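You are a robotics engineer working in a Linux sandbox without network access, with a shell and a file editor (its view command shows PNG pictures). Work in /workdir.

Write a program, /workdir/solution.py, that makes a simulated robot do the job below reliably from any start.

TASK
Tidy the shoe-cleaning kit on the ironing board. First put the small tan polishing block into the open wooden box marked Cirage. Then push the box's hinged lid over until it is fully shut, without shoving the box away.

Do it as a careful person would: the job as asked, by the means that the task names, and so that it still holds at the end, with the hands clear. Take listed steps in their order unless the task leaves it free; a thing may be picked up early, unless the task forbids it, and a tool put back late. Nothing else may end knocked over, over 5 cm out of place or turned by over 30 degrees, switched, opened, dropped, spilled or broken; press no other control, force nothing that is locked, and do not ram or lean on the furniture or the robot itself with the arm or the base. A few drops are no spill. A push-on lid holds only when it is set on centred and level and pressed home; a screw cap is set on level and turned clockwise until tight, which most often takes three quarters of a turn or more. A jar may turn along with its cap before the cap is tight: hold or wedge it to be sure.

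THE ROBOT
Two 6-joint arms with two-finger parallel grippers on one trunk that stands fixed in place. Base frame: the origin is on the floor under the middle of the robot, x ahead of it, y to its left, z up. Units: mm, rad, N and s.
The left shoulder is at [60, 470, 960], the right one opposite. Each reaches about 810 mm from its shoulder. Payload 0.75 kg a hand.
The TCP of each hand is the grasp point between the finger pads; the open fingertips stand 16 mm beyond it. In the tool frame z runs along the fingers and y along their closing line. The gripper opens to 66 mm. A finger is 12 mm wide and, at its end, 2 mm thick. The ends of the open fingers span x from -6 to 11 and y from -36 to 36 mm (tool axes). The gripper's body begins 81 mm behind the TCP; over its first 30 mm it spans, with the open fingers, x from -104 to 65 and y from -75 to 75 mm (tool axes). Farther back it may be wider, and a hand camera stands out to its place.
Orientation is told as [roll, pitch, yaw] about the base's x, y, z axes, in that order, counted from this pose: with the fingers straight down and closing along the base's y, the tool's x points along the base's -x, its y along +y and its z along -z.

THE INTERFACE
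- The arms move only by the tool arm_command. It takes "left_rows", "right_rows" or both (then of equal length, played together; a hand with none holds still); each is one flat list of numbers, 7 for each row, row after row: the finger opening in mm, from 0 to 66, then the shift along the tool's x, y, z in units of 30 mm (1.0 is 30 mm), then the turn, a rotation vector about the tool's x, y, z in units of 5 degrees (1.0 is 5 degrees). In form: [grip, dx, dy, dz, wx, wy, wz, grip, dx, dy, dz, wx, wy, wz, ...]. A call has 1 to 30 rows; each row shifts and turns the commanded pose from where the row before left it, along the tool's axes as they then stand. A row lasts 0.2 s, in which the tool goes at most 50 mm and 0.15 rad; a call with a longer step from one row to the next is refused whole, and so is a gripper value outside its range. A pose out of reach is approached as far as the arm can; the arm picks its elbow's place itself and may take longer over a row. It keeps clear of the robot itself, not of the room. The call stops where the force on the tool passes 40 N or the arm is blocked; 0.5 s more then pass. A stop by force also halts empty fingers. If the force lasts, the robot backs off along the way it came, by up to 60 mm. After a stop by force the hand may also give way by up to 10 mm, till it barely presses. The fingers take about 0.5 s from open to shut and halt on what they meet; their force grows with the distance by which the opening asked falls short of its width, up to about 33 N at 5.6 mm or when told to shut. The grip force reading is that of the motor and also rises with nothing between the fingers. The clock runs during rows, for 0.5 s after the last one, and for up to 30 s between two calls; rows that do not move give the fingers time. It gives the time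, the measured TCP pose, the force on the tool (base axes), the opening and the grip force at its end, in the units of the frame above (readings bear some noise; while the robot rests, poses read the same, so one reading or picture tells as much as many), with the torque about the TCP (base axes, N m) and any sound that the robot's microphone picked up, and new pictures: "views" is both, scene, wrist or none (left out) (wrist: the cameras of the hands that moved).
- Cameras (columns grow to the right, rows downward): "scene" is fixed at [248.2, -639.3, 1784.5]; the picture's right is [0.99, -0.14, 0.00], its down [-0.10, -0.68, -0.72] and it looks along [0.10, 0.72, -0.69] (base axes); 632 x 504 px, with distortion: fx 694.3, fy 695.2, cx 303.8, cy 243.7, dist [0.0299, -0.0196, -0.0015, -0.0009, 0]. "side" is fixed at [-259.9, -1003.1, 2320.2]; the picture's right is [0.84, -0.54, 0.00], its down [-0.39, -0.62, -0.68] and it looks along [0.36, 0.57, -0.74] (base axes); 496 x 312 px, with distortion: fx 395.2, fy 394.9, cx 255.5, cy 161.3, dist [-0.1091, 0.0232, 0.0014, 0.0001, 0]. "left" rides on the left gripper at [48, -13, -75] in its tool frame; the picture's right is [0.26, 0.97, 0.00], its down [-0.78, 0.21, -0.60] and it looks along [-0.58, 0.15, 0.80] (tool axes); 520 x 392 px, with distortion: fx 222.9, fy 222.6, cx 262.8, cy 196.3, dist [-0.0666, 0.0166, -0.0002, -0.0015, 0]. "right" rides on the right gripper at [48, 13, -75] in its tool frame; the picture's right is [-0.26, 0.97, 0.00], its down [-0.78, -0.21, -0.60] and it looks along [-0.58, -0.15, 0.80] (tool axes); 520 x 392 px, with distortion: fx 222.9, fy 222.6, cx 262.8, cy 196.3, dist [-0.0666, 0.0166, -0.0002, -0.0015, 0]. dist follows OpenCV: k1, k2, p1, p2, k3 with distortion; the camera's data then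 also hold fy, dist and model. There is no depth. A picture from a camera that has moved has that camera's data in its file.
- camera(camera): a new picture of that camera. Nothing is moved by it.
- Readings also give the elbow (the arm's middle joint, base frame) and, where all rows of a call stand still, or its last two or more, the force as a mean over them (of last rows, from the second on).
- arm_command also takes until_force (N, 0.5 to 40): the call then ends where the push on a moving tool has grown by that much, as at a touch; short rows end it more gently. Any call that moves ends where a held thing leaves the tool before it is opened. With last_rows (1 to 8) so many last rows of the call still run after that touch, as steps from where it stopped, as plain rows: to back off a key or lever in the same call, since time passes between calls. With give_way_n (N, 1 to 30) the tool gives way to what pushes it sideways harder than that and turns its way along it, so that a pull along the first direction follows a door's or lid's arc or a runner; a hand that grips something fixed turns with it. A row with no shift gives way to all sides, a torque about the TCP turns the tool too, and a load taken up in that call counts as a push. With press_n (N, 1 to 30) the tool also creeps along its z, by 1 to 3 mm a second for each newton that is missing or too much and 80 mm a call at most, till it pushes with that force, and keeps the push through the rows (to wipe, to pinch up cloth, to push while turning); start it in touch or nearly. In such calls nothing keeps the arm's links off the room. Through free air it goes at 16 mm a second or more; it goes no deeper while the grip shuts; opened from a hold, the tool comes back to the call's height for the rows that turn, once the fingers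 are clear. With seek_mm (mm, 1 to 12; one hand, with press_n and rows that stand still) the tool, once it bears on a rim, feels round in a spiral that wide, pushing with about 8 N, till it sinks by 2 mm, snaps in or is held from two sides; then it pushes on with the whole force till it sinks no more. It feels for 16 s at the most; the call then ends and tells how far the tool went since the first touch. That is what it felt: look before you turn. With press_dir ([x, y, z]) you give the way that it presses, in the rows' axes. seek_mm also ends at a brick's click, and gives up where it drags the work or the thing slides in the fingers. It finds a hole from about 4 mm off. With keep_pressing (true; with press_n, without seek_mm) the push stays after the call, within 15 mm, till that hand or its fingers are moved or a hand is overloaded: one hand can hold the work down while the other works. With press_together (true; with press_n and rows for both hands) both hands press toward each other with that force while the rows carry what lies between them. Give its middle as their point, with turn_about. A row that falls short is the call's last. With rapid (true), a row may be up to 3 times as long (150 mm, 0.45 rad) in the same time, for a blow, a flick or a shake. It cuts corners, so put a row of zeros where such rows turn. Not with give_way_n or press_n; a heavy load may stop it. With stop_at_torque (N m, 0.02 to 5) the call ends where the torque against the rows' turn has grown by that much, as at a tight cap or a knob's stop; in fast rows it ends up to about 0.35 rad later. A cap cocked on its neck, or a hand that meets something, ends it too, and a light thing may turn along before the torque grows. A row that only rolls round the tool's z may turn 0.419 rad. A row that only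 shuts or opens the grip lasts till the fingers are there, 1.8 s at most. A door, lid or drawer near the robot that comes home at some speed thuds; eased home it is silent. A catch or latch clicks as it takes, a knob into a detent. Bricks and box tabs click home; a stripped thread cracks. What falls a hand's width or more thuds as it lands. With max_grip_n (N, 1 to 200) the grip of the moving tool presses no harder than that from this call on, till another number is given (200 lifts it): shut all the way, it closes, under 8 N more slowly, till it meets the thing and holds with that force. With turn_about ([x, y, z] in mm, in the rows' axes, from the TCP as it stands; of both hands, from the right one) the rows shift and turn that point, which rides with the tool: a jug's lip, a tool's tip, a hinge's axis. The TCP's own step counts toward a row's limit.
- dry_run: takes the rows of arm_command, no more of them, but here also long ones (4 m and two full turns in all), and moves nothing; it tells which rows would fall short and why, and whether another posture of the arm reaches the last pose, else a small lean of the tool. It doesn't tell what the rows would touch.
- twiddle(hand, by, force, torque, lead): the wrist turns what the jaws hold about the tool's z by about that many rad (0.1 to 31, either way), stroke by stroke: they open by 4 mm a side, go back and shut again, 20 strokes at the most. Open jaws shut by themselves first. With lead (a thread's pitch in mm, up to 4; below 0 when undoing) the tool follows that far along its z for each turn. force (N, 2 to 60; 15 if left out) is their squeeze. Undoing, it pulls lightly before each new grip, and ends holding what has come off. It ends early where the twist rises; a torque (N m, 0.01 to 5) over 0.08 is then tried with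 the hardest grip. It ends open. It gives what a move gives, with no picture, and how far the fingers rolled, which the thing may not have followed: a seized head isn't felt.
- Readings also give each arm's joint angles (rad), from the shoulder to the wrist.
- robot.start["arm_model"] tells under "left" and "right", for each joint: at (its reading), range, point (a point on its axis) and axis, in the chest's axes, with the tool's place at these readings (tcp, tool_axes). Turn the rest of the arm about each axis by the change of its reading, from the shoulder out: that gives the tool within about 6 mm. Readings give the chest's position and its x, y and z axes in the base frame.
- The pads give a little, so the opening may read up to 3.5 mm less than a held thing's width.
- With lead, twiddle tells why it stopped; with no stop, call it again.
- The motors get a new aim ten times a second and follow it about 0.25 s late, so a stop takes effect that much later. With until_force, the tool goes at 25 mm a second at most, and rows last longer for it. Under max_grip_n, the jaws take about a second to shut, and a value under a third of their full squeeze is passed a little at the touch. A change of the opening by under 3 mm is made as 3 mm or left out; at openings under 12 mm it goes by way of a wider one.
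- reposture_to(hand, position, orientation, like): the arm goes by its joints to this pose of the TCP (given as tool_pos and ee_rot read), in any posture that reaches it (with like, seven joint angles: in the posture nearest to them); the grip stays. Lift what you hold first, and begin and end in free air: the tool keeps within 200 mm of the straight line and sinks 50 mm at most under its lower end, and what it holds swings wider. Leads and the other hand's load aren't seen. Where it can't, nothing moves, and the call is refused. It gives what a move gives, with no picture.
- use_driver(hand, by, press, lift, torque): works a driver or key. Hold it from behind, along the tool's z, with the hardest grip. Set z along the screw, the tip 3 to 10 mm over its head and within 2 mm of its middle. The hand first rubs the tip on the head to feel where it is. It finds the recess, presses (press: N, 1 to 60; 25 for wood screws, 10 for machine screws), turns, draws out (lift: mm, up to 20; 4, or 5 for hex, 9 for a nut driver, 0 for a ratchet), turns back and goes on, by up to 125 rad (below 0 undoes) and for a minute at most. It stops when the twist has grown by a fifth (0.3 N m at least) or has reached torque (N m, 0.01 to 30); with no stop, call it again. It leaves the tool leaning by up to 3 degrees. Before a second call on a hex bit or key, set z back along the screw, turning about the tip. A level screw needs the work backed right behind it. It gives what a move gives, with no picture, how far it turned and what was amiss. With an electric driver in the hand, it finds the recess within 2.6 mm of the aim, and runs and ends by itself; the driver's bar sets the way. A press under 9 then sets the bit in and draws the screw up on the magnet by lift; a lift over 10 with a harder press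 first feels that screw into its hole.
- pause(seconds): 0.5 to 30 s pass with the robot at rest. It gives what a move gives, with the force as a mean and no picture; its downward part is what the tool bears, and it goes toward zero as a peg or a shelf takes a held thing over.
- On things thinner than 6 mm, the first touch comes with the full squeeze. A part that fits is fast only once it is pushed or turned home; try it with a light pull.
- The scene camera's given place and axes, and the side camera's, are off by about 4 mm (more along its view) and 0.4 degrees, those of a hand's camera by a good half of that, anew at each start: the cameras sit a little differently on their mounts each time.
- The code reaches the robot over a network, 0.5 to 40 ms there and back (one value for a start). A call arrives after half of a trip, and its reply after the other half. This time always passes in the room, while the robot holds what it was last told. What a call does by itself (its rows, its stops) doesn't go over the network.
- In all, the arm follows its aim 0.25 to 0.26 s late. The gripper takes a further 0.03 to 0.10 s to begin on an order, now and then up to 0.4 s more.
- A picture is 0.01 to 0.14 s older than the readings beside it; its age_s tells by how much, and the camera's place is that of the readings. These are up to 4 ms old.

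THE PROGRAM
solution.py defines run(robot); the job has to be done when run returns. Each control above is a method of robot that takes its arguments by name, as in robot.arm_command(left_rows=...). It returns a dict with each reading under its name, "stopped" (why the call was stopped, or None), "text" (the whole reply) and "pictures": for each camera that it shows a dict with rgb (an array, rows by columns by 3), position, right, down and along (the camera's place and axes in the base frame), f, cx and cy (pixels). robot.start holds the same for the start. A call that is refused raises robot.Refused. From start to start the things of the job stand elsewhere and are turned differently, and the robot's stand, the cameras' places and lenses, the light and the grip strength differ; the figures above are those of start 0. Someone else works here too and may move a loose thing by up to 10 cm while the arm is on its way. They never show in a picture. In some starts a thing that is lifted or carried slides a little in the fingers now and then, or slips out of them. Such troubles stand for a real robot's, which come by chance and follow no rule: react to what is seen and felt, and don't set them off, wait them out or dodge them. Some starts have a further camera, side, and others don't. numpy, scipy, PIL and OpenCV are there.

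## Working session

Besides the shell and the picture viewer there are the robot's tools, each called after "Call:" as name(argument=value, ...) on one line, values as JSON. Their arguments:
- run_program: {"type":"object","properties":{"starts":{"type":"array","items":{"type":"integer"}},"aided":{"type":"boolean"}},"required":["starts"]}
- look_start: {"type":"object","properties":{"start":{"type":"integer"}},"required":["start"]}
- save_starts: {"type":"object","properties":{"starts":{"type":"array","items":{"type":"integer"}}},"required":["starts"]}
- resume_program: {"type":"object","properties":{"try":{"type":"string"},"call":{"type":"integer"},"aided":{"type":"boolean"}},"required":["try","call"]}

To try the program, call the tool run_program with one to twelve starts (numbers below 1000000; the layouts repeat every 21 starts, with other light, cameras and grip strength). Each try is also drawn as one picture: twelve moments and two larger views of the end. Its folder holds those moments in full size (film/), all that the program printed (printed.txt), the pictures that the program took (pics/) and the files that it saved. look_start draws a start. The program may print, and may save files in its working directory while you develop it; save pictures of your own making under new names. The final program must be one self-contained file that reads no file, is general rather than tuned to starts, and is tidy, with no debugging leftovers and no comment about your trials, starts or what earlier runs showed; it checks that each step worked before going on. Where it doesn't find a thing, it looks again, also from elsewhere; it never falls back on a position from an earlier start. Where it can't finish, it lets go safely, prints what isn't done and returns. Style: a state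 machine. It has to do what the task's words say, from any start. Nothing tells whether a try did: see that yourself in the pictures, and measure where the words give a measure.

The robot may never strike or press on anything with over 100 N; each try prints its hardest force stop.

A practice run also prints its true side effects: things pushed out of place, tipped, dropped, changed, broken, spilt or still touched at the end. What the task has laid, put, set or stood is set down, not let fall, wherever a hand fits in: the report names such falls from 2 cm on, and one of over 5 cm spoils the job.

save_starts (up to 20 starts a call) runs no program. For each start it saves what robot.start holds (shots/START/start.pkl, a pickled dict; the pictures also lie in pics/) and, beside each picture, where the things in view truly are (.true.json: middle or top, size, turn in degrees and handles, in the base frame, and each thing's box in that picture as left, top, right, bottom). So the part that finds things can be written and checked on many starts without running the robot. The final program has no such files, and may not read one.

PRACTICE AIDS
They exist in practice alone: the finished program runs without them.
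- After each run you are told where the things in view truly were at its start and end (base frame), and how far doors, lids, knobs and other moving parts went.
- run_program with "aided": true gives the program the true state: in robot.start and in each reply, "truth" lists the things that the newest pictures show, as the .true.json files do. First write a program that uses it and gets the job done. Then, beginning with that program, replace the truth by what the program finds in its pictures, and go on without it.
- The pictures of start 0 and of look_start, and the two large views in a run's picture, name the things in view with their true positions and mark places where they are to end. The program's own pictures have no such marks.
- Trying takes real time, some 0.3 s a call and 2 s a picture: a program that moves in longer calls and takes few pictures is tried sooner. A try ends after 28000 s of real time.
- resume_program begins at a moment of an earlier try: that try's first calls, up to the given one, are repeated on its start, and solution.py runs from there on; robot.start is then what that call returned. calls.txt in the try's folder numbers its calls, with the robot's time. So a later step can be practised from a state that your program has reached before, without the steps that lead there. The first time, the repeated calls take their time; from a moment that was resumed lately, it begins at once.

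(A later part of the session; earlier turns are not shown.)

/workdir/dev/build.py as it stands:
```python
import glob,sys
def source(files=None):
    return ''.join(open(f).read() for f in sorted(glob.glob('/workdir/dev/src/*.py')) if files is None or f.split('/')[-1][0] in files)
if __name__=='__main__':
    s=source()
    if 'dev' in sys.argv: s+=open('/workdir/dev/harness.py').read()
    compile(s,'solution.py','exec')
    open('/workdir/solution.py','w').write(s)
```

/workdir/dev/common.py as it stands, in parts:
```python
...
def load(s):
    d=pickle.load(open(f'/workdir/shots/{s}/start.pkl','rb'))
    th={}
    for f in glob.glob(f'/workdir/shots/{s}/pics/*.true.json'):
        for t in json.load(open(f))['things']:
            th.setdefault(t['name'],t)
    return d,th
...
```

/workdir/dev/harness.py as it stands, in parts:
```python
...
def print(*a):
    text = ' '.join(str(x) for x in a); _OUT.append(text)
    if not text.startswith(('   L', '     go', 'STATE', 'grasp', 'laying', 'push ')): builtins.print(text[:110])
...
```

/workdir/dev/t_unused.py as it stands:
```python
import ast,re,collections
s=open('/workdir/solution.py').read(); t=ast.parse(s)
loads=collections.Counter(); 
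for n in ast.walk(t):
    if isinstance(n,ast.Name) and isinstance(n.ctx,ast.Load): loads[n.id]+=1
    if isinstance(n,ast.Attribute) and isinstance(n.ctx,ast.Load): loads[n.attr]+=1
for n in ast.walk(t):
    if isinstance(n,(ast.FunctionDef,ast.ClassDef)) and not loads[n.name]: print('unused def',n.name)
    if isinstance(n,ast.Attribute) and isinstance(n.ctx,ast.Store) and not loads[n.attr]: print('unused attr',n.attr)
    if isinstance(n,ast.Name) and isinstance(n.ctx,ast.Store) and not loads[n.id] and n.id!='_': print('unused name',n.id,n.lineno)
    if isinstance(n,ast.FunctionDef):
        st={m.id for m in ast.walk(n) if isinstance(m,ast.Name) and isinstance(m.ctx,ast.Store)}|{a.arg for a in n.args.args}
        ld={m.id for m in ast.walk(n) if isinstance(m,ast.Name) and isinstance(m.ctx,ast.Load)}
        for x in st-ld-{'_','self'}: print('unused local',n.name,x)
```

```bash
cd /workdir/dev; cp -r src src_v9; python build.py; python t_unused.py | grep -v __init__; awk 'length>120' ../solution.py; grep -n -i -E 'open\(|pickle|truth|harness|debug|trial|start [0-9]' ../solution.py; wc ../solution.py; md5sum ../solution.py; cp ../solution.py final_v2.py
```

```text
969:        trials = np.clip(samples + steps, (samples + low) / 2, (samples + high) / 2)
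970:        trial_costs = cost(trials)
971:        better = trial_costs < costs
972:        samples[better], costs[better] = trials[better], trial_costs[better]
 1941 11298 96720 ../solution.py
517107a4dbbc7b0d3a5ef79210834512  ../solution.py
```

Call:
run_program(starts=[2100,2101,2102,2103,2104,2105,2106,2107,2108,2109,2110])

```text
start 2100: the program ran to its end; ended at 159 s after 127 calls; force stops 0; side effects: none; picture: runs/027_start2100/film.png
truly, at the start (base frame, mm): felt polishing block middle [331.0, -55.0, 895.0], turned -67.0 degrees; shoe polish box middle [501.0, -27.0, 929.0], turned 41.0 degrees; shoe polish box lid middle [451.0, 31.0, 1039.0], turned to 100.3 degrees (shut 0.0, open 105.0); napkin middle [448.0, -560.0, 881.0], its own corners [[340.0, -466.0, 880.0], [340.0, -471.0, 881.0], [346.0, -470.0, 882.0], [350.0, -467.0, 883.0]], 26% lying open; lids drawer middle [588.0, -390.0, 1316.0], slid to 0.0 (shut 0.0, open 133.0); radish drawer middle [588.0, -570.0, 1316.0], slid to 0.0 (shut 0.0, open 133.0); creased napkin middle [452.0, -295.0, 880.0], its own corners [[333.0, -168.0, 880.0], [322.0, -394.0, 883.0], [553.0, -408.0, 880.0], [565.0, -185.0, 881.0]], 100% lying open; ironing board middle [447.0, -399.0, 439.0], turned -90.0 degrees; pegs drawer middle [588.0, -210.0, 1316.0], slid to 0.0 (shut 0.0, open 133.0); bay drawer middle [588.0, -390.0, 1466.0], slid to 0.0 (shut 0.0, open 133.0); leek drawer middle [588.0, -750.0, 1316.0], slid to 0.0 (shut 0.0, open 133.0); thyme drawer middle [588.0, -570.0, 1466.0], slid to 0.0 (shut 0.0, open 133.0)
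truly, at the end (base frame, mm): shoe polish box middle [501.0, -27.0, 929.0], turned 41.0 degrees; shoe polish box lid middle [502.0, -28.0, 983.0], turned to -0.0 degrees (shut 0.0, open 105.0); string drawer middle [588.0, -30.0, 1316.0], slid to 0.0 (shut 0.0, open 133.0); creased napkin middle [452.0, -295.0, 880.0], its own corners [[333.0, -168.0, 880.0], [322.0, -394.0, 883.0], [553.0, -408.0, 880.0], [565.0, -185.0, 881.0]], 100% lying open; pegs drawer middle [588.0, -210.0, 1316.0], slid to 0.0 (shut 0.0, open 133.0); corks drawer middle [588.0, 150.0, 1316.0], slid to 0.0 (shut 0.0, open 133.0); back kitchen light switch middle [700.0, 460.0, 1193.0], turned to 22.0 degrees (shut -22.0, open 22.0); soap drawer middle [588.0, -30.0, 1466.0], slid to 0.0 (shut 0.0, open 133.0)
truly, parts that move: shoe polish box lid turns from 0 (shut) to 105 (open) degrees: 100.3 at the start, -0 to 100.4 on the way, -0 at the end; lids drawer slides from 0 (shut) to 133 (open) mm: 0 at the start, 0 to 0 on the way, 0 at the end; radish drawer slides from 0 (shut) to 133 (open) mm: 0 at the start, 0 to 0 on the way, 0 at the end; pegs drawer slides from 0 (shut) to 133 (open) mm: 0 at the start, 0 to 0 on the way, 0 at the end; bay drawer slides from 0 (shut) to 133 (open) mm: 0 at the start, 0 to 0 on the way, 0 at the end; leek drawer slides from 0 (shut) to 133 (open) mm: 0 at the start, 0 to 0 on the way, 0 at the end; thyme drawer slides from 0 (shut) to 133 (open) mm: 0 at the start, 0 to 0 on the way, 0 at the end; string drawer slides from 0 (shut) to 133 (open) mm: 0 at the start, 0 to 0 on the way, 0 at the end
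The block is in the box and the lid is shut.

start 2101: the program ran to its end; ended at 234 s after 154 calls; force stops 0; side effects: none; picture: runs/027_start2101/film.png
truly, at the start (base frame, mm): felt polishing block middle [337.0, 76.0, 895.0], turned -46.0 degrees; shoe polish box middle [448.0, 221.0, 929.0], turned -11.0 degrees; shoe polish box lid middle [462.0, 296.0, 1039.0], turned to 100.3 degrees (shut 0.0, open 105.0); corks drawer middle [380.0, 380.0, 1316.0], slid to -0.0 (shut 0.0, open 133.0); string drawer middle [508.0, 253.0, 1316.0], slid to 0.0 (shut 0.0, open 133.0); nuts drawer middle [380.0, 380.0, 1466.0], slid to 0.0 (shut 0.0, open 133.0); soap drawer middle [508.0, 253.0, 1466.0], slid to 0.0 (shut 0.0, open 133.0)
truly, at the end (base frame, mm): shoe polish box middle [448.0, 221.0, 929.0], turned -11.0 degrees; shoe polish box lid middle [448.0, 220.0, 983.0], turned to -0.0 degrees (shut 0.0, open 105.0); corks drawer middle [380.0, 380.0, 1316.0], slid to -0.0 (shut 0.0, open 133.0); string drawer middle [508.0, 253.0, 1316.0], slid to 0.0 (shut 0.0, open 133.0); nuts drawer middle [380.0, 380.0, 1466.0], slid to 0.0 (shut 0.0, open 133.0)
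truly, parts that move: shoe polish box lid turns from 0 (shut) to 105 (open) degrees: 100.3 at the start, -0 to 100.5 on the way, -0 at the end; corks drawer slides from 0 (shut) to 133 (open) mm: -0 at the start, -0 to -0 on the way, -0 at the end; string drawer slides from 0 (shut) to 133 (open) mm: 0 at the start, 0 to 0 on the way, 0 at the end; nuts drawer slides from 0 (shut) to 133 (open) mm: 0 at the start, 0 to 0 on the way, 0 at the end; soap drawer slides from 0 (shut) to 133 (open) mm: 0 at the start, 0 to 0 on the way, 0 at the end; pegs drawer slides from 0 (shut) to 133 (open) mm: 0 at the start, 0 to 0 on the way, 0 at the end; lids drawer slides from 0 (shut) to 133 (open) mm: 0 at the start, 0 to 0 on the way, 0 at the end; moulds drawer slides from 0 (shut) to 133 (open) mm: 0 at the start, 0 to 0 on the way, 0 at the end
reach_block: the block is not where it was
carry_block: the arm stopped: stopped in row 7 (left hand): the held thing left the tool; the commanded pose is now the measured one
The block is in the box and the lid is shut.

start 2102: the program ran to its end; ended at 174 s after 122 calls; force stops 0; side effects: none; picture: runs/027_start2102/film.png
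truly, at the start (base frame, mm): felt polishing block middle [257.0, -235.0, 895.0], turned 42.0 degrees; shoe polish box middle [502.0, -188.0, 929.0], turned 148.0 degrees; shoe polish box lid middle [462.0, -253.0, 1039.0], turned to 100.3 degrees (shut 0.0, open 105.0); string drawer middle [538.0, -180.0, 1316.0], slid to 0.0 (shut 0.0, open 133.0); pegs drawer middle [538.0, -360.0, 1316.0], slid to 0.0 (shut 0.0, open 133.0); corks drawer middle [538.0, 0.0, 1316.0], slid to 0.0 (shut 0.0, open 133.0); soap drawer middle [538.0, -180.0, 1466.0], slid to 0.0 (shut 0.0, open 133.0); back kitchen light switch middle [650.0, 310.0, 1193.0], turned to 22.0 degrees (shut -22.0, open 22.0); moulds drawer middle [538.0, -360.0, 1466.0], slid to 0.0 (shut 0.0, open 133.0); creased napkin middle [402.0, -445.0, 880.0], its own corners [[283.0, -318.0, 880.0], [272.0, -544.0, 883.0], [503.0, -558.0, 880.0], [515.0, -335.0, 881.0]], 100% lying open; lids drawer middle [538.0, -540.0, 1316.0], slid to 0.0 (shut 0.0, open 133.0); nuts drawer middle [538.0, 0.0, 1466.0], slid to 0.0 (shut 0.0, open 133.0)
truly, at the end (base frame, mm): shoe polish box middle [502.0, -188.0, 929.0], turned 148.0 degrees; shoe polish box lid middle [502.0, -187.0, 983.0], turned to -0.0 degrees (shut 0.0, open 105.0); string drawer middle [538.0, -180.0, 1316.0], slid to 0.0 (shut 0.0, open 133.0); corks drawer middle [538.0, 0.0, 1316.0], slid to 0.0 (shut 0.0, open 133.0); pegs drawer middle [538.0, -360.0, 1316.0], slid to 0.0 (shut 0.0, open 133.0); back kitchen light switch middle [650.0, 310.0, 1193.0], turned to 22.0 degrees (shut -22.0, open 22.0); creased napkin middle [402.0, -445.0, 880.0], its own corners [[283.0, -318.0, 880.0], [272.0, -544.0, 883.0], [503.0, -558.0, 880.0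], [515.0, -335.0, 881.0]], 100% lying open; soap drawer middle [538.0, -180.0, 1466.0], slid to 0.0 (shut 0.0, open 133.0); nuts drawer middle [538.0, 0.0, 1466.0], slid to 0.0 (shut 0.0, open 133.0)
truly, parts that move: shoe polish box lid turns from 0 (shut) to 105 (open) degrees: 100.3 at the start, -0 to 100.4 on the way, -0 at the end; string drawer slides from 0 (shut) to 133 (open) mm: 0 at the start, 0 to 0 on the way, 0 at the end; pegs drawer slides from 0 (shut) to 133 (open) mm: 0 at the start, 0 to 0 on the way, 0 at the end; corks drawer slides from 0 (shut) to 133 (open) mm: 0 at the start, 0 to 0 on the way, 0 at the end; soap drawer slides from 0 (shut) to 133 (open) mm: 0 at the start, 0 to 0 on the way, 0 at the end; back kitchen light switch turns from -22 (shut) to 22 (open) degrees: 22 at the start, 22 to 22 on the way, 22 at the end; moulds drawer slides from 0 (shut) to 133 (open) mm: 0 at the start, 0 to 0 on the way, 0 at the end; lids drawer slides from 0 (shut) to 133 (open) mm: 0 at the start, 0 to 0 on the way, 0 at the end
The block is in the box and the lid is shut.

start 2103: the program ran to its end; ended at 127 s after 101 calls; force stops 0; side effects: none; picture: runs/027_start2103/film.png
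truly, at the start (base frame, mm): felt polishing block middle [252.0, -135.0, 895.0], turned 130.0 degrees; shoe polish box middle [466.0, -170.0, 929.0], turned -33.0 degrees; shoe polish box lid middle [507.0, -106.0, 1039.0], turned to 100.3 degrees (shut 0.0, open 105.0); string drawer middle [538.0, -180.0, 1316.0], slid to 0.0 (shut 0.0, open 133.0); pegs drawer middle [538.0, -360.0, 1316.0], slid to 0.0 (shut 0.0, open 133.0); corks drawer middle [538.0, 0.0, 1316.0], slid to 0.0 (shut 0.0, open 133.0); soap drawer middle [538.0, -180.0, 1466.0], slid to 0.0 (shut 0.0, open 133.0); back kitchen light switch middle [650.0, 310.0, 1193.0], turned to 22.0 degrees (shut -22.0, open 22.0); moulds drawer middle [538.0, -360.0, 1466.0], slid to 0.0 (shut 0.0, open 133.0); creased napkin middle [402.0, -445.0, 880.0], its own corners [[283.0, -318.0, 880.0], [272.0, -544.0, 883.0], [502.0, -559.0, 880.0], [515.0, -335.0, 881.0]], 100% lying open; lids drawer middle [538.0, -540.0, 1316.0], slid to 0.0 (shut 0.0, open 133.0); nuts drawer middle [538.0, 0.0, 1466.0], slid to 0.0 (shut 0.0, open 133.0)
truly, at the end (base frame, mm): shoe polish box middle [466.0, -170.0, 929.0], turned -33.0 degrees; shoe polish box lid middle [466.0, -171.0, 983.0], turned to -0.0 degrees (shut 0.0, open 105.0); corks drawer middle [538.0, 0.0, 1316.0], slid to 0.0 (shut 0.0, open 133.0); string drawer middle [538.0, -180.0, 1316.0], slid to 0.0 (shut 0.0, open 133.0); back kitchen light switch middle [650.0, 310.0, 1193.0], turned to 22.0 degrees (shut -22.0, open 22.0); creased napkin middle [402.0, -445.0, 880.0], its own corners [[283.0, -318.0, 880.0], [272.0, -544.0, 883.0], [502.0, -559.0, 880.0], [515.0, -335.0, 881.0]], 100% lying open; pegs drawer middle [538.0, -360.0,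 1316.0], slid to 0.0 (shut 0.0, open 133.0)
truly, parts that move: shoe polish box lid turns from 0 (shut) to 105 (open) degrees: 100.3 at the start, -0 to 100.4 on the way, -0 at the end; string drawer slides from 0 (shut) to 133 (open) mm: 0 at the start, 0 to 0 on the way, 0 at the end; pegs drawer slides from 0 (shut) to 133 (open) mm: 0 at the start, 0 to 0 on the way, 0 at the end; corks drawer slides from 0 (shut) to 133 (open) mm: 0 at the start, 0 to 0 on the way, 0 at the end; soap drawer slides from 0 (shut) to 133 (open) mm: 0 at the start, 0 to 0 on the way, 0 at the end; back kitchen light switch turns from -22 (shut) to 22 (open) degrees: 22 at the start, 22 to 22 on the way, 22 at the end; moulds drawer slides from 0 (shut) to 133 (open) mm: 0 at the start, 0 to 0 on the way, 0 at the end; lids drawer slides from 0 (shut) to 133 (open) mm: 0 at the start, 0 to 0 on the way, 0 at the end
The block is in the box and the lid is shut.

start 2104: the program ran to its end; ended at 184 s after 127 calls; force stops 0; side effects: none; picture: runs/027_start2104/film.png
truly, at the start (base frame, mm): felt polishing block middle [297.0, 9.0, 895.0], turned 13.0 degrees; shoe polish box middle [483.0, -26.0, 929.0], turned -49.0 degrees; shoe polish box lid middle [541.0, 24.0, 1039.0], turned to 100.3 degrees (shut 0.0, open 105.0); napkin middle [448.0, -560.0, 881.0], its own corners [[340.0, -466.0, 880.0], [340.0, -471.0, 881.0], [346.0, -470.0, 882.0], [350.0, -467.0, 883.0]], 26% lying open; lids drawer middle [588.0, -390.0, 1316.0], slid to 0.0 (shut 0.0, open 133.0); radish drawer middle [588.0, -570.0, 1316.0], slid to 0.0 (shut 0.0, open 133.0); creased napkin middle [452.0, -295.0, 880.0], its own corners [[333.0, -168.0, 880.0], [322.0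, -394.0, 883.0], [553.0, -408.0, 880.0], [565.0, -185.0, 881.0]], 100% lying open; ironing board middle [447.0, -399.0, 439.0], turned -90.0 degrees; back kitchen light switch middle [700.0, 460.0, 1193.0], turned to 22.0 degrees (shut -22.0, open 22.0); pegs drawer middle [588.0, -210.0, 1316.0], slid to 0.0 (shut 0.0, open 133.0); bay drawer middle [588.0, -390.0, 1466.0], slid to 0.0 (shut 0.0, open 133.0); leek drawer middle [588.0, -750.0, 1316.0], slid to 0.0 (shut 0.0, open 133.0)
truly, at the end (base frame, mm): shoe polish box middle [483.0, -26.0, 929.0], turned -49.0 degrees; shoe polish box lid middle [482.0, -27.0, 983.0], turned to -0.0 degrees (shut 0.0, open 105.0); creased napkin middle [452.0, -295.0, 880.0], its own corners [[333.0, -168.0, 880.0], [322.0, -394.0, 883.0], [553.0, -408.0, 880.0], [565.0, -185.0, 881.0]], 100% lying open; ironing board middle [447.0, -399.0, 439.0], turned -90.0 degrees; pegs drawer middle [588.0, -210.0, 1316.0], slid to 0.0 (shut 0.0, open 133.0); lids drawer middle [588.0, -390.0, 1316.0], slid to 0.0 (shut 0.0, open 133.0); napkin middle [448.0, -560.0, 881.0], its own corners [[340.0, -466.0, 880.0], [340.0, -471.0, 881.0], [346.0, -470.0, 882.0], [350.0, -467.0, 883.0]], 26% lying open; string drawer middle [588.0, -30.0, 1316.0], slid to 0.0 (shut 0.0, open 133.0); back kitchen light switch middle [700.0, 460.0, 1193.0], turned to 22.0 degrees (shut -22.0, open 22.0); radish drawer middle [588.0, -570.0, 1316.0], slid to 0.0 (shut 0.0, open 133.0); moulds drawer middle [588.0, -210.0, 1466.0], slid to 0.0 (shut 0.0, open 133.0)
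truly, parts that move: shoe polish box lid turns from 0 (shut) to 105 (open) degrees: 100.3 at the start, -0 to 100.4 on the way, -0 at the end; lids drawer slides from 0 (shut) to 133 (open) mm: 0 at the start, 0 to 0 on the way, 0 at the end; radish drawer slides from 0 (shut) to 133 (open) mm: 0 at the start, 0 to 0 on the way, 0 at the end; back kitchen light switch turns from -22 (shut) to 22 (open) degrees: 22 at the start, 22 to 22 on the way, 22 at the end; pegs drawer slides from 0 (shut) to 133 (open) mm: 0 at the start, 0 to 0 on the way, 0 at the end; bay drawer slides from 0 (shut) to 133 (open) mm: 0 at the start, 0 to 0 on the way, 0 at the end; leek drawer slides from 0 (shut) to 133 (open) mm: 0 at the start, 0 to 0 on the way, 0 at the end; string drawer slides from 0 (shut) to 133 (open) mm: 0 at the start, 0 to 0 on the way, 0 at the end
The block is in the box and the lid is shut.

start 2105: the program ran to its end; ended at 185 s after 162 calls; force stops 0; side effects: none; picture: runs/027_start2105/film.png
truly, at the start (base frame, mm): felt polishing block middle [266.0, -231.0, 895.0], turned -67.0 degrees; shoe polish box middle [477.0, -157.0, 929.0], turned 99.0 degrees; shoe polish box lid middle [402.0, -169.0, 1039.0], turned to 100.3 degrees (shut 0.0, open 105.0); pegs drawer middle [538.0, -360.0, 1316.0], slid to 0.0 (shut 0.0, open 133.0); string drawer middle [538.0, -180.0, 1316.0], slid to 0.0 (shut 0.0, open 133.0); moulds drawer middle [538.0, -360.0, 1466.0], slid to 0.0 (shut 0.0, open 133.0); soap drawer middle [538.0, -180.0, 1466.0], slid to 0.0 (shut 0.0, open 133.0); lids drawer middle [538.0, -540.0, 1316.0], slid to 0.0 (shut 0.0, open 133.0); corks drawer middle [538.0, 0.0, 1316.0], slid to 0.0 (shut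 0.0, open 133.0); back kitchen light switch middle [650.0, 310.0, 1193.0], turned to 22.0 degrees (shut -22.0, open 22.0); creased napkin middle [402.0, -445.0, 880.0], its own corners [[283.0, -318.0, 880.0], [272.0, -544.0, 883.0], [502.0, -559.0, 880.0], [515.0, -335.0, 881.0]], 100% lying open; bay drawer middle [538.0, -540.0, 1466.0], slid to 0.0 (shut 0.0, open 133.0); nuts drawer middle [538.0, 0.0, 1466.0], slid to 0.0 (shut 0.0, open 133.0)
truly, at the end (base frame, mm): shoe polish box middle [477.0, -157.0, 929.0], turned 99.0 degrees; shoe polish box lid middle [478.0, -157.0, 983.0], turned to -0.0 degrees (shut 0.0, open 105.0); string drawer middle [538.0, -180.0, 1316.0], slid to 0.0 (shut 0.0, open 133.0); corks drawer middle [538.0, 0.0, 1316.0], slid to 0.0 (shut 0.0, open 133.0); back kitchen light switch middle [650.0, 310.0, 1193.0], turned to 22.0 degrees (shut -22.0, open 22.0); pegs drawer middle [538.0, -360.0, 1316.0], slid to 0.0 (shut 0.0, open 133.0); creased napkin middle [402.0, -445.0, 880.0], its own corners [[283.0, -318.0, 880.0], [272.0, -544.0, 883.0], [502.0, -559.0, 880.0], [515.0, -335.0, 881.0]], 100% lying open; soap drawer middle [538.0, -180.0, 1466.0], slid to 0.0 (shut 0.0, open 133.0); nuts drawer middle [538.0, 0.0, 1466.0], slid to 0.0 (shut 0.0, open 133.0)
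truly, parts that move: shoe polish box lid turns from 0 (shut) to 105 (open) degrees: 100.3 at the start, -0 to 100.4 on the way, -0 at the end; pegs drawer slides from 0 (shut) to 133 (open) mm: 0 at the start, 0 to 0 on the way, 0 at the end; string drawer slides from 0 (shut) to 133 (open) mm: 0 at the start, 0 to 0 on the way, 0 at the end; moulds drawer slides from 0 (shut) to 133 (open) mm: 0 at the start, 0 to 0 on the way, 0 at the end; soap drawer slides from 0 (shut) to 133 (open) mm: 0 at the start, 0 to 0 on the way, 0 at the end; lids drawer slides from 0 (shut) to 133 (open) mm: 0 at the start, 0 to 0 on the way, 0 at the end; corks drawer slides from 0 (shut) to 133 (open) mm: 0 at the start, 0 to 0 on the way, 0 at the end; back kitchen light switch turns from -22 (shut) to 22 (open) degrees: 22 at the start, 22 to 22 on the way, 22 at the end
The block is in the box and the lid is shut.

start 2106: the program ran to its end; ended at 213 s after 201 calls; force stops 0; side effects: none; picture: runs/027_start2106/film.png
truly, at the start (base frame, mm): felt polishing block middle [334.0, 128.0, 895.0], turned -38.0 degrees; shoe polish box middle [454.0, 242.0, 929.0], turned 148.0 degrees; shoe polish box lid middle [413.0, 177.0, 1039.0], turned to 100.3 degrees (shut 0.0, open 105.0); corks drawer middle [416.0, 416.0, 1316.0], slid to 0.0 (shut 0.0, open 133.0); string drawer middle [543.0, 289.0, 1316.0], slid to 0.0 (shut 0.0, open 133.0); nuts drawer middle [416.0, 416.0, 1466.0], slid to 0.0 (shut 0.0, open 133.0); soap drawer middle [543.0, 289.0, 1466.0], slid to 0.0 (shut 0.0, open 133.0)
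truly, at the end (base frame, mm): shoe polish box middle [454.0, 242.0, 929.0], turned 148.0 degrees; shoe polish box lid middle [454.0, 242.0, 983.0], turned to -0.0 degrees (shut 0.0, open 105.0); corks drawer middle [416.0, 416.0, 1316.0], slid to 0.0 (shut 0.0, open 133.0); string drawer middle [543.0, 289.0, 1316.0], slid to 0.0 (shut 0.0, open 133.0)
truly, parts that move: shoe polish box lid turns from 0 (shut) to 105 (open) degrees: 100.3 at the start, -0 to 100.5 on the way, -0 at the end; corks drawer slides from 0 (shut) to 133 (open) mm: 0 at the start, 0 to 0 on the way, 0 at the end; string drawer slides from 0 (shut) to 133 (open) mm: 0 at the start, 0 to 0 on the way, 0 at the end; nuts drawer slides from 0 (shut) to 133 (open) mm: 0 at the start, 0 to 0 on the way, 0 at the end; soap drawer slides from 0 (shut) to 133 (open) mm: 0 at the start, 0 to 0 on the way, 0 at the end; pegs drawer slides from 0 (shut) to 133 (open) mm: 0 at the start, 0 to 0 on the way, 0 at the end; lids drawer slides from 0 (shut) to 133 (open) mm: 0 at the start, 0 to 0 on the way, 0 at the end; moulds drawer slides from 0 (shut) to 133 (open) mm: 0 at the start, 0 to 0 on the way, 0 at the end
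reach_block: the block is not where it was
carry_block: the arm stopped: stopped in row 6 (left hand): the held thing left the tool; the commanded pose is now the measured one
The block is in the box and the lid is shut.

start 2107: the program ran to its end; ended at 228 s after 166 calls; force stops 0; side effects: none; picture: runs/027_start2107/film.png
truly, at the start (base frame, mm): felt polishing block middle [293.0, -268.0, 895.0], turned -21.0 degrees; shoe polish box middle [494.0, -143.0, 929.0], turned -175.0 degrees; shoe polish box lid middle [501.0, -219.0, 1039.0], turned to 100.3 degrees (shut 0.0, open 105.0); pegs drawer middle [538.0, -360.0, 1316.0], slid to 0.0 (shut 0.0, open 133.0); string drawer middle [538.0, -180.0, 1316.0], slid to 0.0 (shut 0.0, open 133.0); moulds drawer middle [538.0, -360.0, 1466.0], slid to 0.0 (shut 0.0, open 133.0); lids drawer middle [538.0, -540.0, 1316.0], slid to 0.0 (shut 0.0, open 133.0); soap drawer middle [538.0, -180.0, 1466.0], slid to 0.0 (shut 0.0, open 133.0); creased napkin middle [402.0, -445.0, 880.0], its own corners [[283.0, -318.0, 880.0], [272.0, -544.0, 883.0], [502.0, -559.0, 880.0], [515.0, -335.0, 881.0]], 100% lying open; back kitchen light switch middle [650.0, 310.0, 1193.0], turned to 22.0 degrees (shut -22.0, open 22.0); corks drawer middle [538.0, 0.0, 1316.0], slid to 0.0 (shut 0.0, open 133.0); bay drawer middle [538.0, -540.0, 1466.0], slid to 0.0 (shut 0.0, open 133.0)
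truly, at the end (base frame, mm): shoe polish box middle [494.0, -143.0, 929.0], turned -175.0 degrees; shoe polish box lid middle [494.0, -142.0, 983.0], turned to -0.0 degrees (shut 0.0, open 105.0); creased napkin middle [402.0, -445.0, 880.0], its own corners [[283.0, -318.0, 880.0], [272.0, -544.0, 883.0], [502.0, -559.0, 880.0], [515.0, -335.0, 881.0]], 100% lying open; pegs drawer middle [538.0, -360.0, 1316.0], slid to 0.0 (shut 0.0, open 133.0); ironing board middle [397.0, -549.0, 439.0], turned -90.0 degrees; string drawer middle [538.0, -180.0, 1316.0], slid to 0.0 (shut 0.0, open 133.0); lids drawer middle [538.0, -540.0, 1316.0], slid to 0.0 (shut 0.0, open 133.0); back kitchen light switch middle [650.0, 310.0, 1193.0], turned to 22.0 degrees (shut -22.0, open 22.0); napkin middle [398.0, -710.0, 881.0], its own corners [[289.0, -617.0, 880.0], [290.0, -622.0, 881.0], [296.0, -620.0, 882.0], [300.0, -617.0, 883.0]], 26% lying open; moulds drawer middle [538.0, -360.0, 1466.0], slid to 0.0 (shut 0.0, open 133.0)
truly, parts that move: shoe polish box lid turns from 0 (shut) to 105 (open) degrees: 100.3 at the start, -0 to 100.6 on the way, -0 at the end; pegs drawer slides from 0 (shut) to 133 (open) mm: 0 at the start, 0 to 0 on the way, 0 at the end; string drawer slides from 0 (shut) to 133 (open) mm: 0 at the start, 0 to 0 on the way, 0 at the end; moulds drawer slides from 0 (shut) to 133 (open) mm: 0 at the start, 0 to 0 on the way, 0 at the end; lids drawer slides from 0 (shut) to 133 (open) mm: 0 at the start, 0 to 0 on the way, 0 at the end; soap drawer slides from 0 (shut) to 133 (open) mm: 0 at the start, 0 to 0 on the way, 0 at the end; back kitchen light switch turns from -22 (shut) to 22 (open) degrees: 22 at the start, 22 to 22 on the way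, 22 at the end; corks drawer slides from 0 (shut) to 133 (open) mm: 0 at the start, 0 to 0 on the way, 0 at the end
The block is in the box and the lid is shut.

start 2108: the program ran to its end; ended at 158 s after 122 calls; force stops 0; side effects: none; picture: runs/027_start2108/film.png
truly, at the start (base frame, mm): felt polishing block middle [315.0, -96.0, 895.0], turned -104.0 degrees; shoe polish box middle [494.0, -110.0, 929.0], turned 25.0 degrees; shoe polish box lid middle [462.0, -41.0, 1039.0], turned to 100.3 degrees (shut 0.0, open 105.0); string drawer middle [588.0, -130.0, 1316.0], slid to 0.0 (shut 0.0, open 133.0); pegs drawer middle [588.0, -310.0, 1316.0], slid to 0.0 (shut 0.0, open 133.0); little cake mould middle [594.0, -310.0, 1447.0], turned -90.0 degrees; soap drawer middle [588.0, -130.0, 1466.0], slid to 0.0 (shut 0.0, open 133.0); moulds drawer middle [588.0, -310.0, 1466.0], slid to 0.0 (shut 0.0, open 133.0); creased napkin middle [452.0, -395.0, 880.0], its own corners [[333.0, -268.0, 880.0], [322.0, -494.0, 883.0], [552.0, -509.0, 880.0], [565.0, -285.0, 881.0]], 100% lying open; back kitchen light switch middle [701.0, 360.0, 1193.0], turned to 22.0 degrees (shut -22.0, open 22.0); corks drawer middle [588.0, 50.0, 1316.0], slid to 0.0 (shut 0.0, open 133.0); lids drawer middle [588.0, -490.0, 1316.0], slid to 0.0 (shut 0.0, open 133.0)
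truly, at the end (base frame, mm): shoe polish box middle [494.0, -110.0, 929.0], turned 25.0 degrees; shoe polish box lid middle [494.0, -111.0, 983.0], turned to -0.0 degrees (shut 0.0, open 105.0); string drawer middle [588.0, -130.0, 1316.0], slid to 0.0 (shut 0.0, open 133.0); creased napkin middle [452.0, -395.0, 880.0], its own corners [[333.0, -268.0, 880.0], [322.0, -494.0, 883.0], [552.0, -509.0, 880.0], [565.0, -285.0, 881.0]], 100% lying open; corks drawer middle [588.0, 50.0, 1316.0], slid to 0.0 (shut 0.0, open 133.0); pegs drawer middle [588.0, -310.0, 1316.0], slid to 0.0 (shut 0.0, open 133.0); back kitchen light switch middle [701.0, 360.0, 1193.0], turned to 22.0 degrees (shut -22.0, open 22.0); soap drawer middle [588.0, -130.0, 1466.0], slid to 0.0 (shut 0.0, open 133.0)
truly, parts that move: shoe polish box lid turns from 0 (shut) to 105 (open) degrees: 100.3 at the start, -0 to 100.5 on the way, -0 at the end; string drawer slides from 0 (shut) to 133 (open) mm: 0 at the start, 0 to 0 on the way, 0 at the end; pegs drawer slides from 0 (shut) to 133 (open) mm: 0 at the start, 0 to 0 on the way, 0 at the end; soap drawer slides from 0 (shut) to 133 (open) mm: 0 at the start, 0 to 0 on the way, 0 at the end; moulds drawer slides from 0 (shut) to 133 (open) mm: 0 at the start, 0 to 0 on the way, 0 at the end; back kitchen light switch turns from -22 (shut) to 22 (open) degrees: 22 at the start, 22 to 22 on the way, 22 at the end; corks drawer slides from 0 (shut) to 133 (open) mm: 0 at the start, 0 to 0 on the way, 0 at the end; lids drawer slides from 0 (shut) to 133 (open) mm: 0 at the start, 0 to 0 on the way, 0 at the end
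The block is in the box and the lid is shut.

start 2109: the program ran to its end; ended at 182 s after 167 calls; force stops 0; side effects: none; picture: runs/027_start2109/film.png
truly, at the start (base frame, mm): felt polishing block middle [315.0, 159.0, 895.0], turned -150.0 degrees; shoe polish box middle [426.0, 240.0, 929.0], turned 136.0 degrees; shoe polish box lid middle [373.0, 185.0, 1039.0], turned to 100.3 degrees (shut 0.0, open 105.0); corks drawer middle [416.0, 416.0, 1316.0], slid to -0.0 (shut 0.0, open 133.0); string drawer middle [543.0, 289.0, 1316.0], slid to 0.0 (shut 0.0, open 133.0); nuts drawer middle [416.0, 416.0, 1466.0], slid to 0.0 (shut 0.0, open 133.0); soap drawer middle [543.0, 289.0, 1466.0], slid to 0.0 (shut 0.0, open 133.0); pegs drawer middle [670.0, 161.0, 1316.0], slid to 0.0 (shut 0.0, open 133.0)
truly, at the end (base frame, mm): shoe polish box middle [426.0, 240.0, 929.0], turned 136.0 degrees; shoe polish box lid middle [427.0, 240.0, 983.0], turned to -0.0 degrees (shut 0.0, open 105.0); corks drawer middle [416.0, 416.0, 1316.0], slid to -0.0 (shut 0.0, open 133.0); string drawer middle [543.0, 289.0, 1316.0], slid to 0.0 (shut 0.0, open 133.0); nuts drawer middle [416.0, 416.0, 1466.0], slid to 0.0 (shut 0.0, open 133.0); soap drawer middle [543.0, 289.0, 1466.0], slid to 0.0 (shut 0.0, open 133.0); pegs drawer middle [670.0, 161.0, 1316.0], slid to 0.0 (shut 0.0, open 133.0)
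truly, parts that move: shoe polish box lid turns from 0 (shut) to 105 (open) degrees: 100.3 at the start, -0 to 100.8 on the way, -0 at the end; corks drawer slides from 0 (shut) to 133 (open) mm: -0 at the start, -0 to -0 on the way, -0 at the end; string drawer slides from 0 (shut) to 133 (open) mm: 0 at the start, 0 to 0 on the way, 0 at the end; nuts drawer slides from 0 (shut) to 133 (open) mm: 0 at the start, 0 to 0 on the way, 0 at the end; soap drawer slides from 0 (shut) to 133 (open) mm: 0 at the start, 0 to 0 on the way, 0 at the end; pegs drawer slides from 0 (shut) to 133 (open) mm: 0 at the start, 0 to 0 on the way, 0 at the end; lids drawer slides from 0 (shut) to 133 (open) mm: 0 at the start, 0 to 0 on the way, 0 at the end; moulds drawer slides from 0 (shut) to 133 (open) mm: 0 at the start, 0 to 0 on the way, 0 at the end
reach_block: the block is not where it was
The block is in the box and the lid is shut.

start 2110: the program ran to its end; ended at 175 s after 127 calls; force stops 0; side effects: none; picture: runs/027_start2110/film.png
truly, at the start (base frame, mm): felt polishing block middle [437.0, -8.0, 895.0], turned 136.0 degrees; shoe polish box middle [537.0, 187.0, 929.0], turned -69.0 degrees; shoe polish box lid middle [609.0, 214.0, 1039.0], turned to 100.3 degrees (shut 0.0, open 105.0); corks drawer middle [416.0, 345.0, 1316.0], slid to 0.0 (shut 0.0, open 133.0); string drawer middle [543.0, 218.0, 1316.0], slid to 0.0 (shut 0.0, open 133.0); nuts drawer middle [416.0, 345.0, 1466.0], slid to 0.0 (shut 0.0, open 133.0); soap drawer middle [543.0, 218.0, 1466.0], slid to 0.0 (shut 0.0, open 133.0); pegs drawer middle [670.0, 91.0, 1316.0], slid to 0.0 (shut 0.0, open 133.0); back kitchen light switch middle [276.0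, 644.0, 1193.0], turned to 22.0 degrees (shut -22.0, open 22.0); sewing box middle [518.0, 291.0, 1600.0], turned -43.0 degrees
truly, at the end (base frame, mm): shoe polish box middle [537.0, 187.0, 929.0], turned -69.0 degrees; shoe polish box lid middle [537.0, 186.0, 983.0], turned to -0.0 degrees (shut 0.0, open 105.0); corks drawer middle [416.0, 345.0, 1316.0], slid to 0.0 (shut 0.0, open 133.0); string drawer middle [543.0, 218.0, 1316.0], slid to 0.0 (shut 0.0, open 133.0); back kitchen light switch middle [276.0, 644.0, 1193.0], turned to 22.0 degrees (shut -22.0, open 22.0); nuts drawer middle [416.0, 345.0, 1466.0], slid to 0.0 (shut 0.0, open 133.0); pegs drawer middle [670.0, 91.0, 1316.0], slid to 0.0 (shut 0.0, open 133.0); soap drawer middle [543.0, 218.0, 1466.0], slid to 0.0 (shut 0.0, open 133.0)
truly, parts that move: shoe polish box lid turns from 0 (shut) to 105 (open) degrees: 100.3 at the start, -0 to 100.4 on the way, -0 at the end; corks drawer slides from 0 (shut) to 133 (open) mm: 0 at the start, 0 to 0 on the way, 0 at the end; string drawer slides from 0 (shut) to 133 (open) mm: 0 at the start, 0 to 0 on the way, 0 at the end; nuts drawer slides from 0 (shut) to 133 (open) mm: 0 at the start, 0 to 0 on the way, 0 at the end; soap drawer slides from 0 (shut) to 133 (open) mm: 0 at the start, 0 to 0 on the way, 0 at the end; pegs drawer slides from 0 (shut) to 133 (open) mm: 0 at the start, 0 to 0 on the way, 0 at the end; back kitchen light switch turns from -22 (shut) to 22 (open) degrees: 22 at the start, 22 to 22 on the way, 22 at the end; lids drawer slides from 0 (shut) to 133 (open) mm: 0 at the start, 0 to 0 on the way, 0 at the end
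The block is in the box and the lid is shut.
```

```bash
cd /workdir/runs/027_start2101; ls . film; ls pics | tail -8; sed -n '1,12p' calls.txt | cut -c1-160; grep -n -E ' \[?62\.0|left_rows.: \[62' calls.txt | head -5 | cut -c1-200
```

```text
.:
calls.txt
film
film.png
pics
printed.txt
solution.py

film:
00_0s.png
01_54s.png
02_71s.png
03_91s.png
04_118s.png
05_140s.png
06_157s.png
07_175s.png
08_190s.png
09_211s.png
10_229s.png
11_234s.png
164_side.json
164_side.png
165_left.json
165_left.png
166_scene.json
166_scene.png
167_side.json
167_side.png
1 26.2 s arm_command
2 26.2 s camera
3 26.3 s camera
4 26.4 s camera
5 29.6 s arm_command
6 29.6 s camera
7 29.7 s camera
8 29.8 s camera
9 47.5 s arm_command
10 47.5 s camera
11 47.6 s camera
12 47.7 s camera
```

View /workdir/runs/027_start2101/film.png

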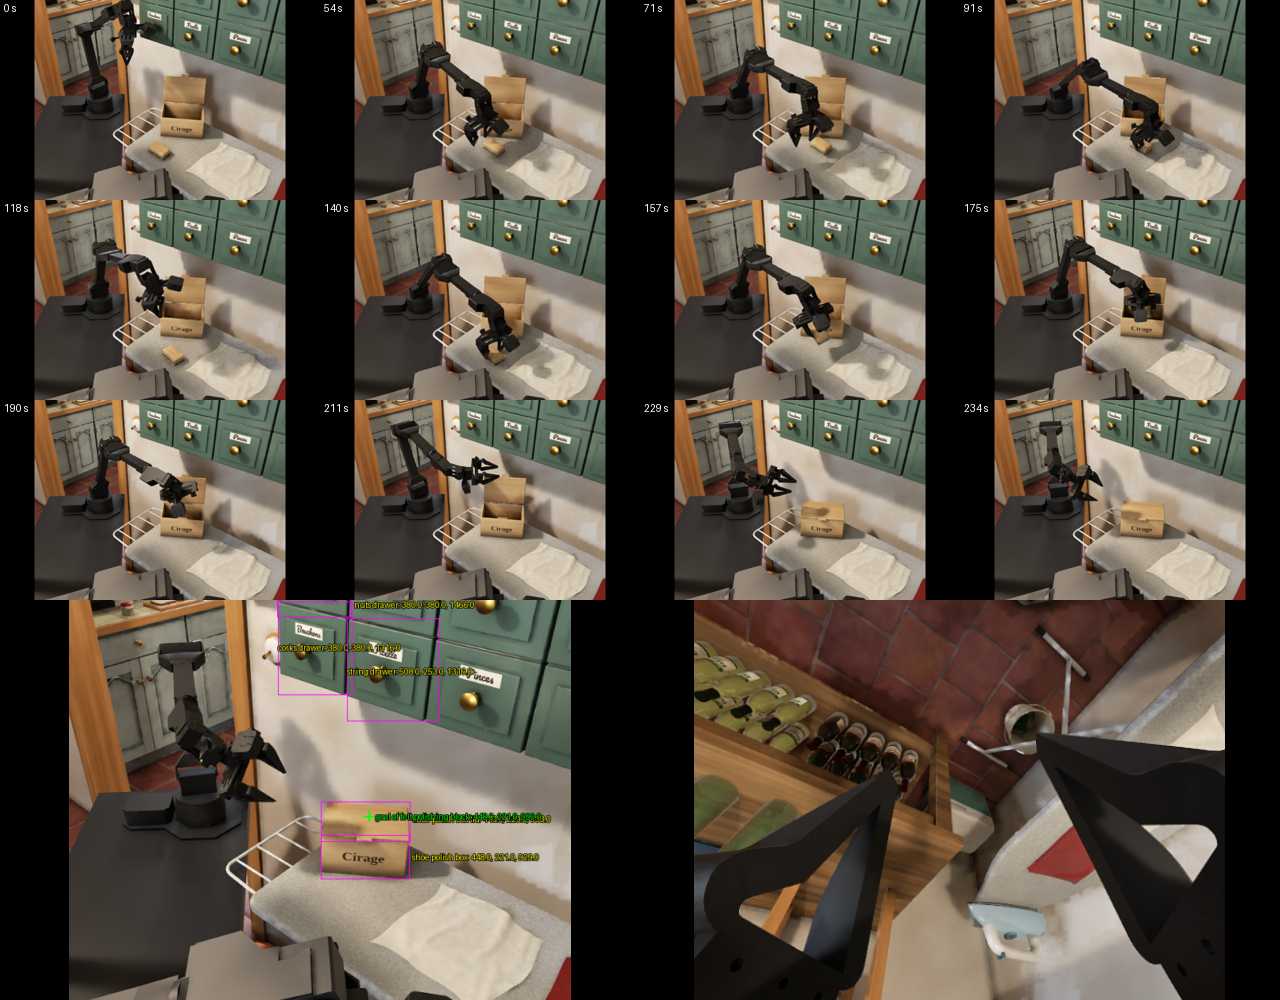

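```bash
cd /workdir/dev; cat > verify.py <<'EOF'
import sys,glob,json,cv2,numpy as np,os
runs=sorted(sum([glob.glob(f'/workdir/runs/{p}*') for p in sys.argv[1:]],[])); tiles=[]
for r in runs:
    pics=sorted(p for p in glob.glob(r+'/pics/*.json') if ('left' in p or 'right' in p) and 'true' not in p)
    pics=[p for p in pics if not os.path.basename(p).startswith('000')]
    pos=np.array([json.load(open(p))['position'] for p in pics])
    dups=[i for i in range(1,len(pics)) if np.linalg.norm(pos[i]-pos[i-1])<1 and len(pics)-i>=6]
    im=cv2.imread(pics[dups[-1]][:-4]+'png'); im=cv2.resize(im,(320,241),interpolation=cv2.INTER_AREA)
    end=cv2.imread(sorted(glob.glob(r+'/film/*.png'))[-1]); end=cv2.resize(end,(302,241),interpolation=cv2.INTER_AREA)
    t=np.hstack([im,end]); cv2.putText(t,r.split('start')[-1],(4,20),0,0.7,(255,255,255),2); tiles.append(t)
while len(tiles)%3: tiles.append(tiles[0]*0)
cv2.imwrite('m0.png',np.vstack([np.hstack(tiles[i:i+3]) for i in range(0,len(tiles),3)]))
EOF
python verify.py 027_
```

```text
Traceback (most recent call last):
  File "/workdir/dev/verify.py", line 8, in <module>
    im=cv2.imread(pics[dups[-1]][:-4]+'png'); im=cv2.resize(im,(320,241),interpolation=cv2.INTER_AREA)
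                       ~~~~^^^^
IndexError: list index out of range
```

View /workdir/dev/m0.png

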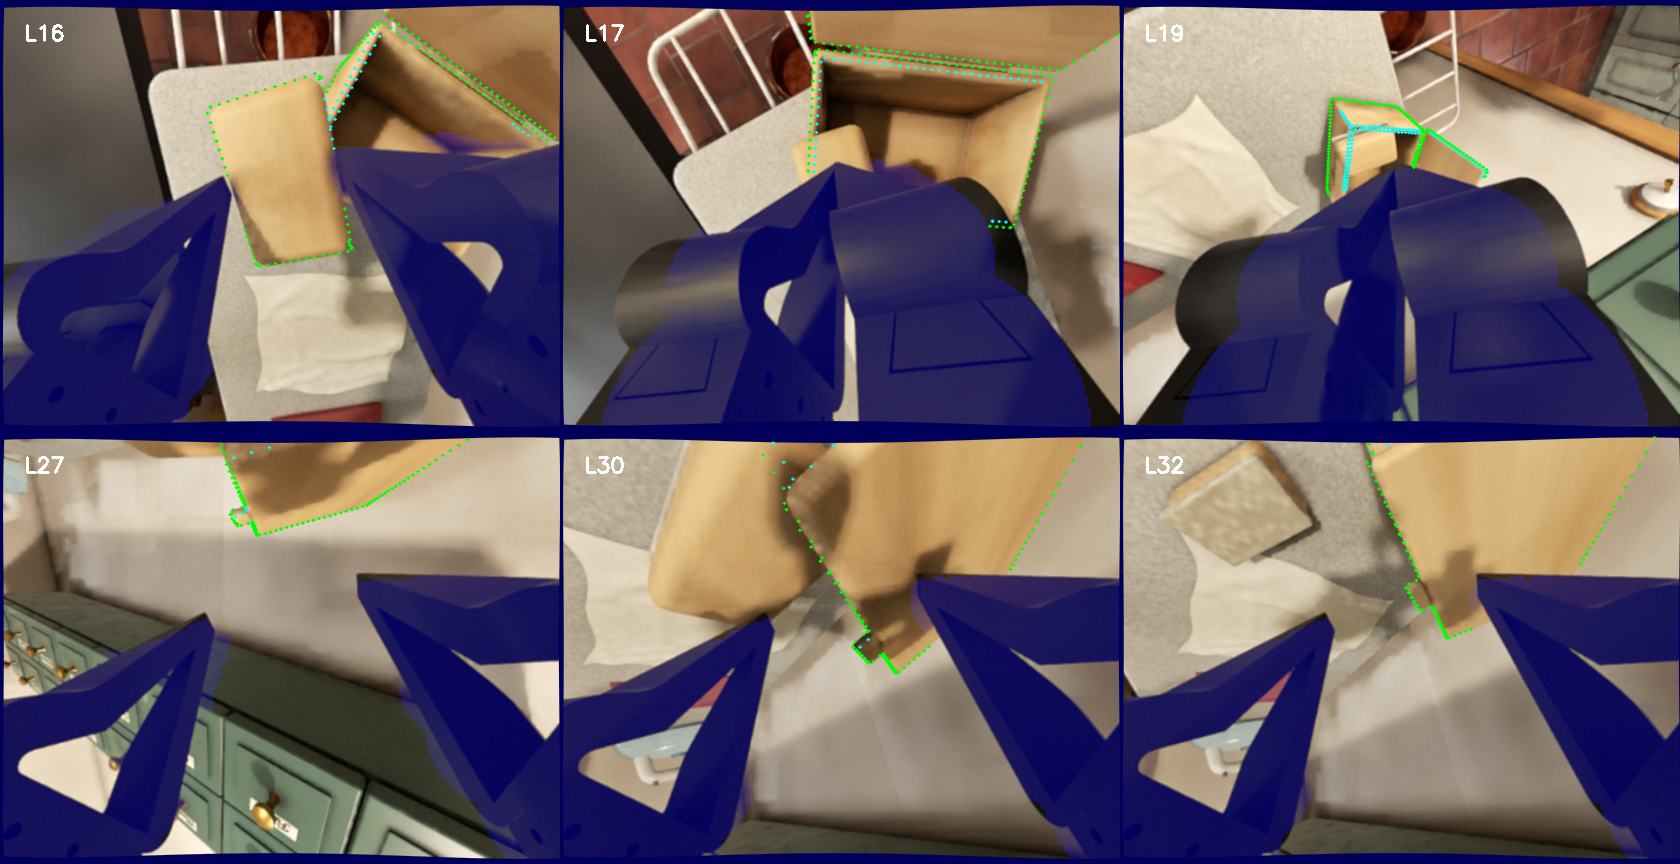

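```bash
cd /workdir/runs/027_start2100; ls pics | tr '\n' ' ' | cut -c1-1500; echo; grep -c camera calls.txt; cat pics/$(ls pics | grep right.json | tail -1) | head -c 600; awk '{print $1,$2,$4}' calls.txt | tail -52 | tr '\n' ';'
```

```text
000_left.json 000_left.png 000_right.json 000_right.png 000_scene.json 000_scene.png 000_side.json 000_side.png 003_right.json 003_right.png 004_scene.json 004_scene.png 005_side.json 005_side.png 007_right.json 007_right.png 008_scene.json 008_scene.png 009_side.json 009_side.png 012_right.json 012_right.png 013_scene.json 013_scene.png 014_side.json 014_side.png 016_right.json 016_right.png 017_scene.json 017_scene.png 018_side.json 018_side.png 020_right.json 020_right.png 021_scene.json 021_scene.png 022_side.json 022_side.png 024_right.json 024_right.png 025_scene.json 025_scene.png 026_side.json 026_side.png 029_right.json 029_right.png 030_scene.json 030_scene.png 031_side.json 031_side.png 034_right.json 034_right.png 035_scene.json 035_scene.png 036_side.json 036_side.png 038_right.json 038_right.png 039_scene.json 039_scene.png 040_side.json 040_side.png 042_right.json 042_right.png 043_scene.json 043_scene.png 044_side.json 044_side.png 046_right.json 046_right.png 047_scene.json 047_scene.png 048_side.json 048_side.png 050_right.json 050_right.png 051_scene.json 051_scene.png 052_side.json 052_side.png 054_right.json 054_right.png 055_scene.json 055_scene.png 056_side.json 056_side.png 058_right.json 058_right.png 059_scene.json 059_scene.png 060_side.json 060_side.png 064_right.json 064_right.png 065_scene.json 065_scene.png 066_side.json 066_side.png 069_right.json 069_right.png 070_scene.json 070_scene.png 071_side.json 071_side.png 073_right.json 073_right.png

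93
{"position": [263.2, -90.1, 1122.5], "right": [-0.3074, 0.9501, 0.0529], "down": [0.2593, 0.0302, 0.9653], "along": [0.9155, 0.3104, -0.2557], "f": 222.9, "cx": 262.8, "cy": 196.3, "fy": 222.6, "dist": [-0.0666, 0.0166, -0.0002, -0.0015, 0], "model": "radial", "age_s": 0.046}76 119.3 arm_command;77 123.0 arm_command;78 123.0 camera;79 123.0 camera;80 123.1 camera;81 124.9 arm_command;82 124.9 camera;83 125.0 camera;84 125.1 camera;85 126.6 arm_command;86 128.6 arm_command;87 128.6 camera;88 128.6 camera;89 128.7 camera;90 130.6 arm_command;91 130.6 camera;92 130.6 camera;93 130.7 camera;94 132.6 arm_command;95 132.6 camera;96 132.7 camera;97 132.7 camera;98 133.1 camera;99 133.1 camera;100 133.2 camera;101 140.2 arm_command;102 140.2 camera;103 140.2 camera;104 140.3 camera;105 143.0 arm_command;106 143.0 camera;107 143.1 camera;108 143.1 camera;109 145.3 arm_command;110 145.3 camera;111 145.4 camera;112 145.5 camera;113 147.8 arm_command;114 147.8 camera;115 147.8 camera;116 147.8 camera;117 152.6 arm_command;118 152.7 camera;119 152.7 camera;120 152.7 camera;121 158.6 arm_command;122 158.6 camera;123 158.6 camera;124 158.7 camera;125 158.9 camera;126 158.9 camera;127 159.0 camera;
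```

```bash
cd /workdir/dev; rm m0.png; sed -i "s/if ('left' in p or 'right' in p) and 'true' not in p/if p.endswith(('_left.json','_right.json'))/; s/<1 and len(pics)-i>=6/<2.5 and len(pics)-i>=6/" verify.py; cat > /tmp/x.py <<'EOF'
import glob,json,numpy as np
for r in sorted(glob.glob('/workdir/runs/027_*')):
    pics=sorted(p for p in glob.glob(r+'/pics/*.json') if p.endswith(('_left.json','_right.json')))[2:]
    pos=np.array([json.load(open(p))['position'] for p in pics]); print(r[-4:],np.linalg.norm(np.diff(pos,axis=0),axis=1).round().astype(int)[-14:])
EOF
python /tmp/x.py; python verify.py 027_
```

```text
2100 [23 57 61 49 52 86  0 69 71 41 56 80 92  1]
2101 [ 35  75  65  40  43   0  38  63  66  59 122  65  91   0]
2102 [28 48 44 63 57 47  1 61 75 52 74 75 86  0]
2103 [ 42  38  65  56  57  86   0 111 165  94  77 116 102   1]
2104 [ 68  74   1  74  86  61  58  41  78   5 133  77  87   1]
2105 [ 71  64  59  57  69 113  68   0  75  67  17  53 114   0]
2106 [ 65  70  67  35  71  64   1  72  82  48  54  70 108   0]
2107 [ 64  49  78 104  60  54  46  44  42  62  61  76  85   1]
2108 [27 57 61 37 53 80  1 76 53 41 47 84 72  0]
2109 [59 63 70 76 48 69 76  0 72 79 43 61 99  0]
2110 [ 76 101 104  57  52  57  55  65  59  56  62 111  94   0]Traceback (most recent call last):
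  File "/workdir/dev/verify.py", line 8, in <module>
    im=cv2.imread(pics[dups[-1]][:-4]+'png'); im=cv2.resize(im,(320,241),interpolation=cv2.INTER_AREA)
                       ~~~~^^^^
IndexError: list index out of range
```

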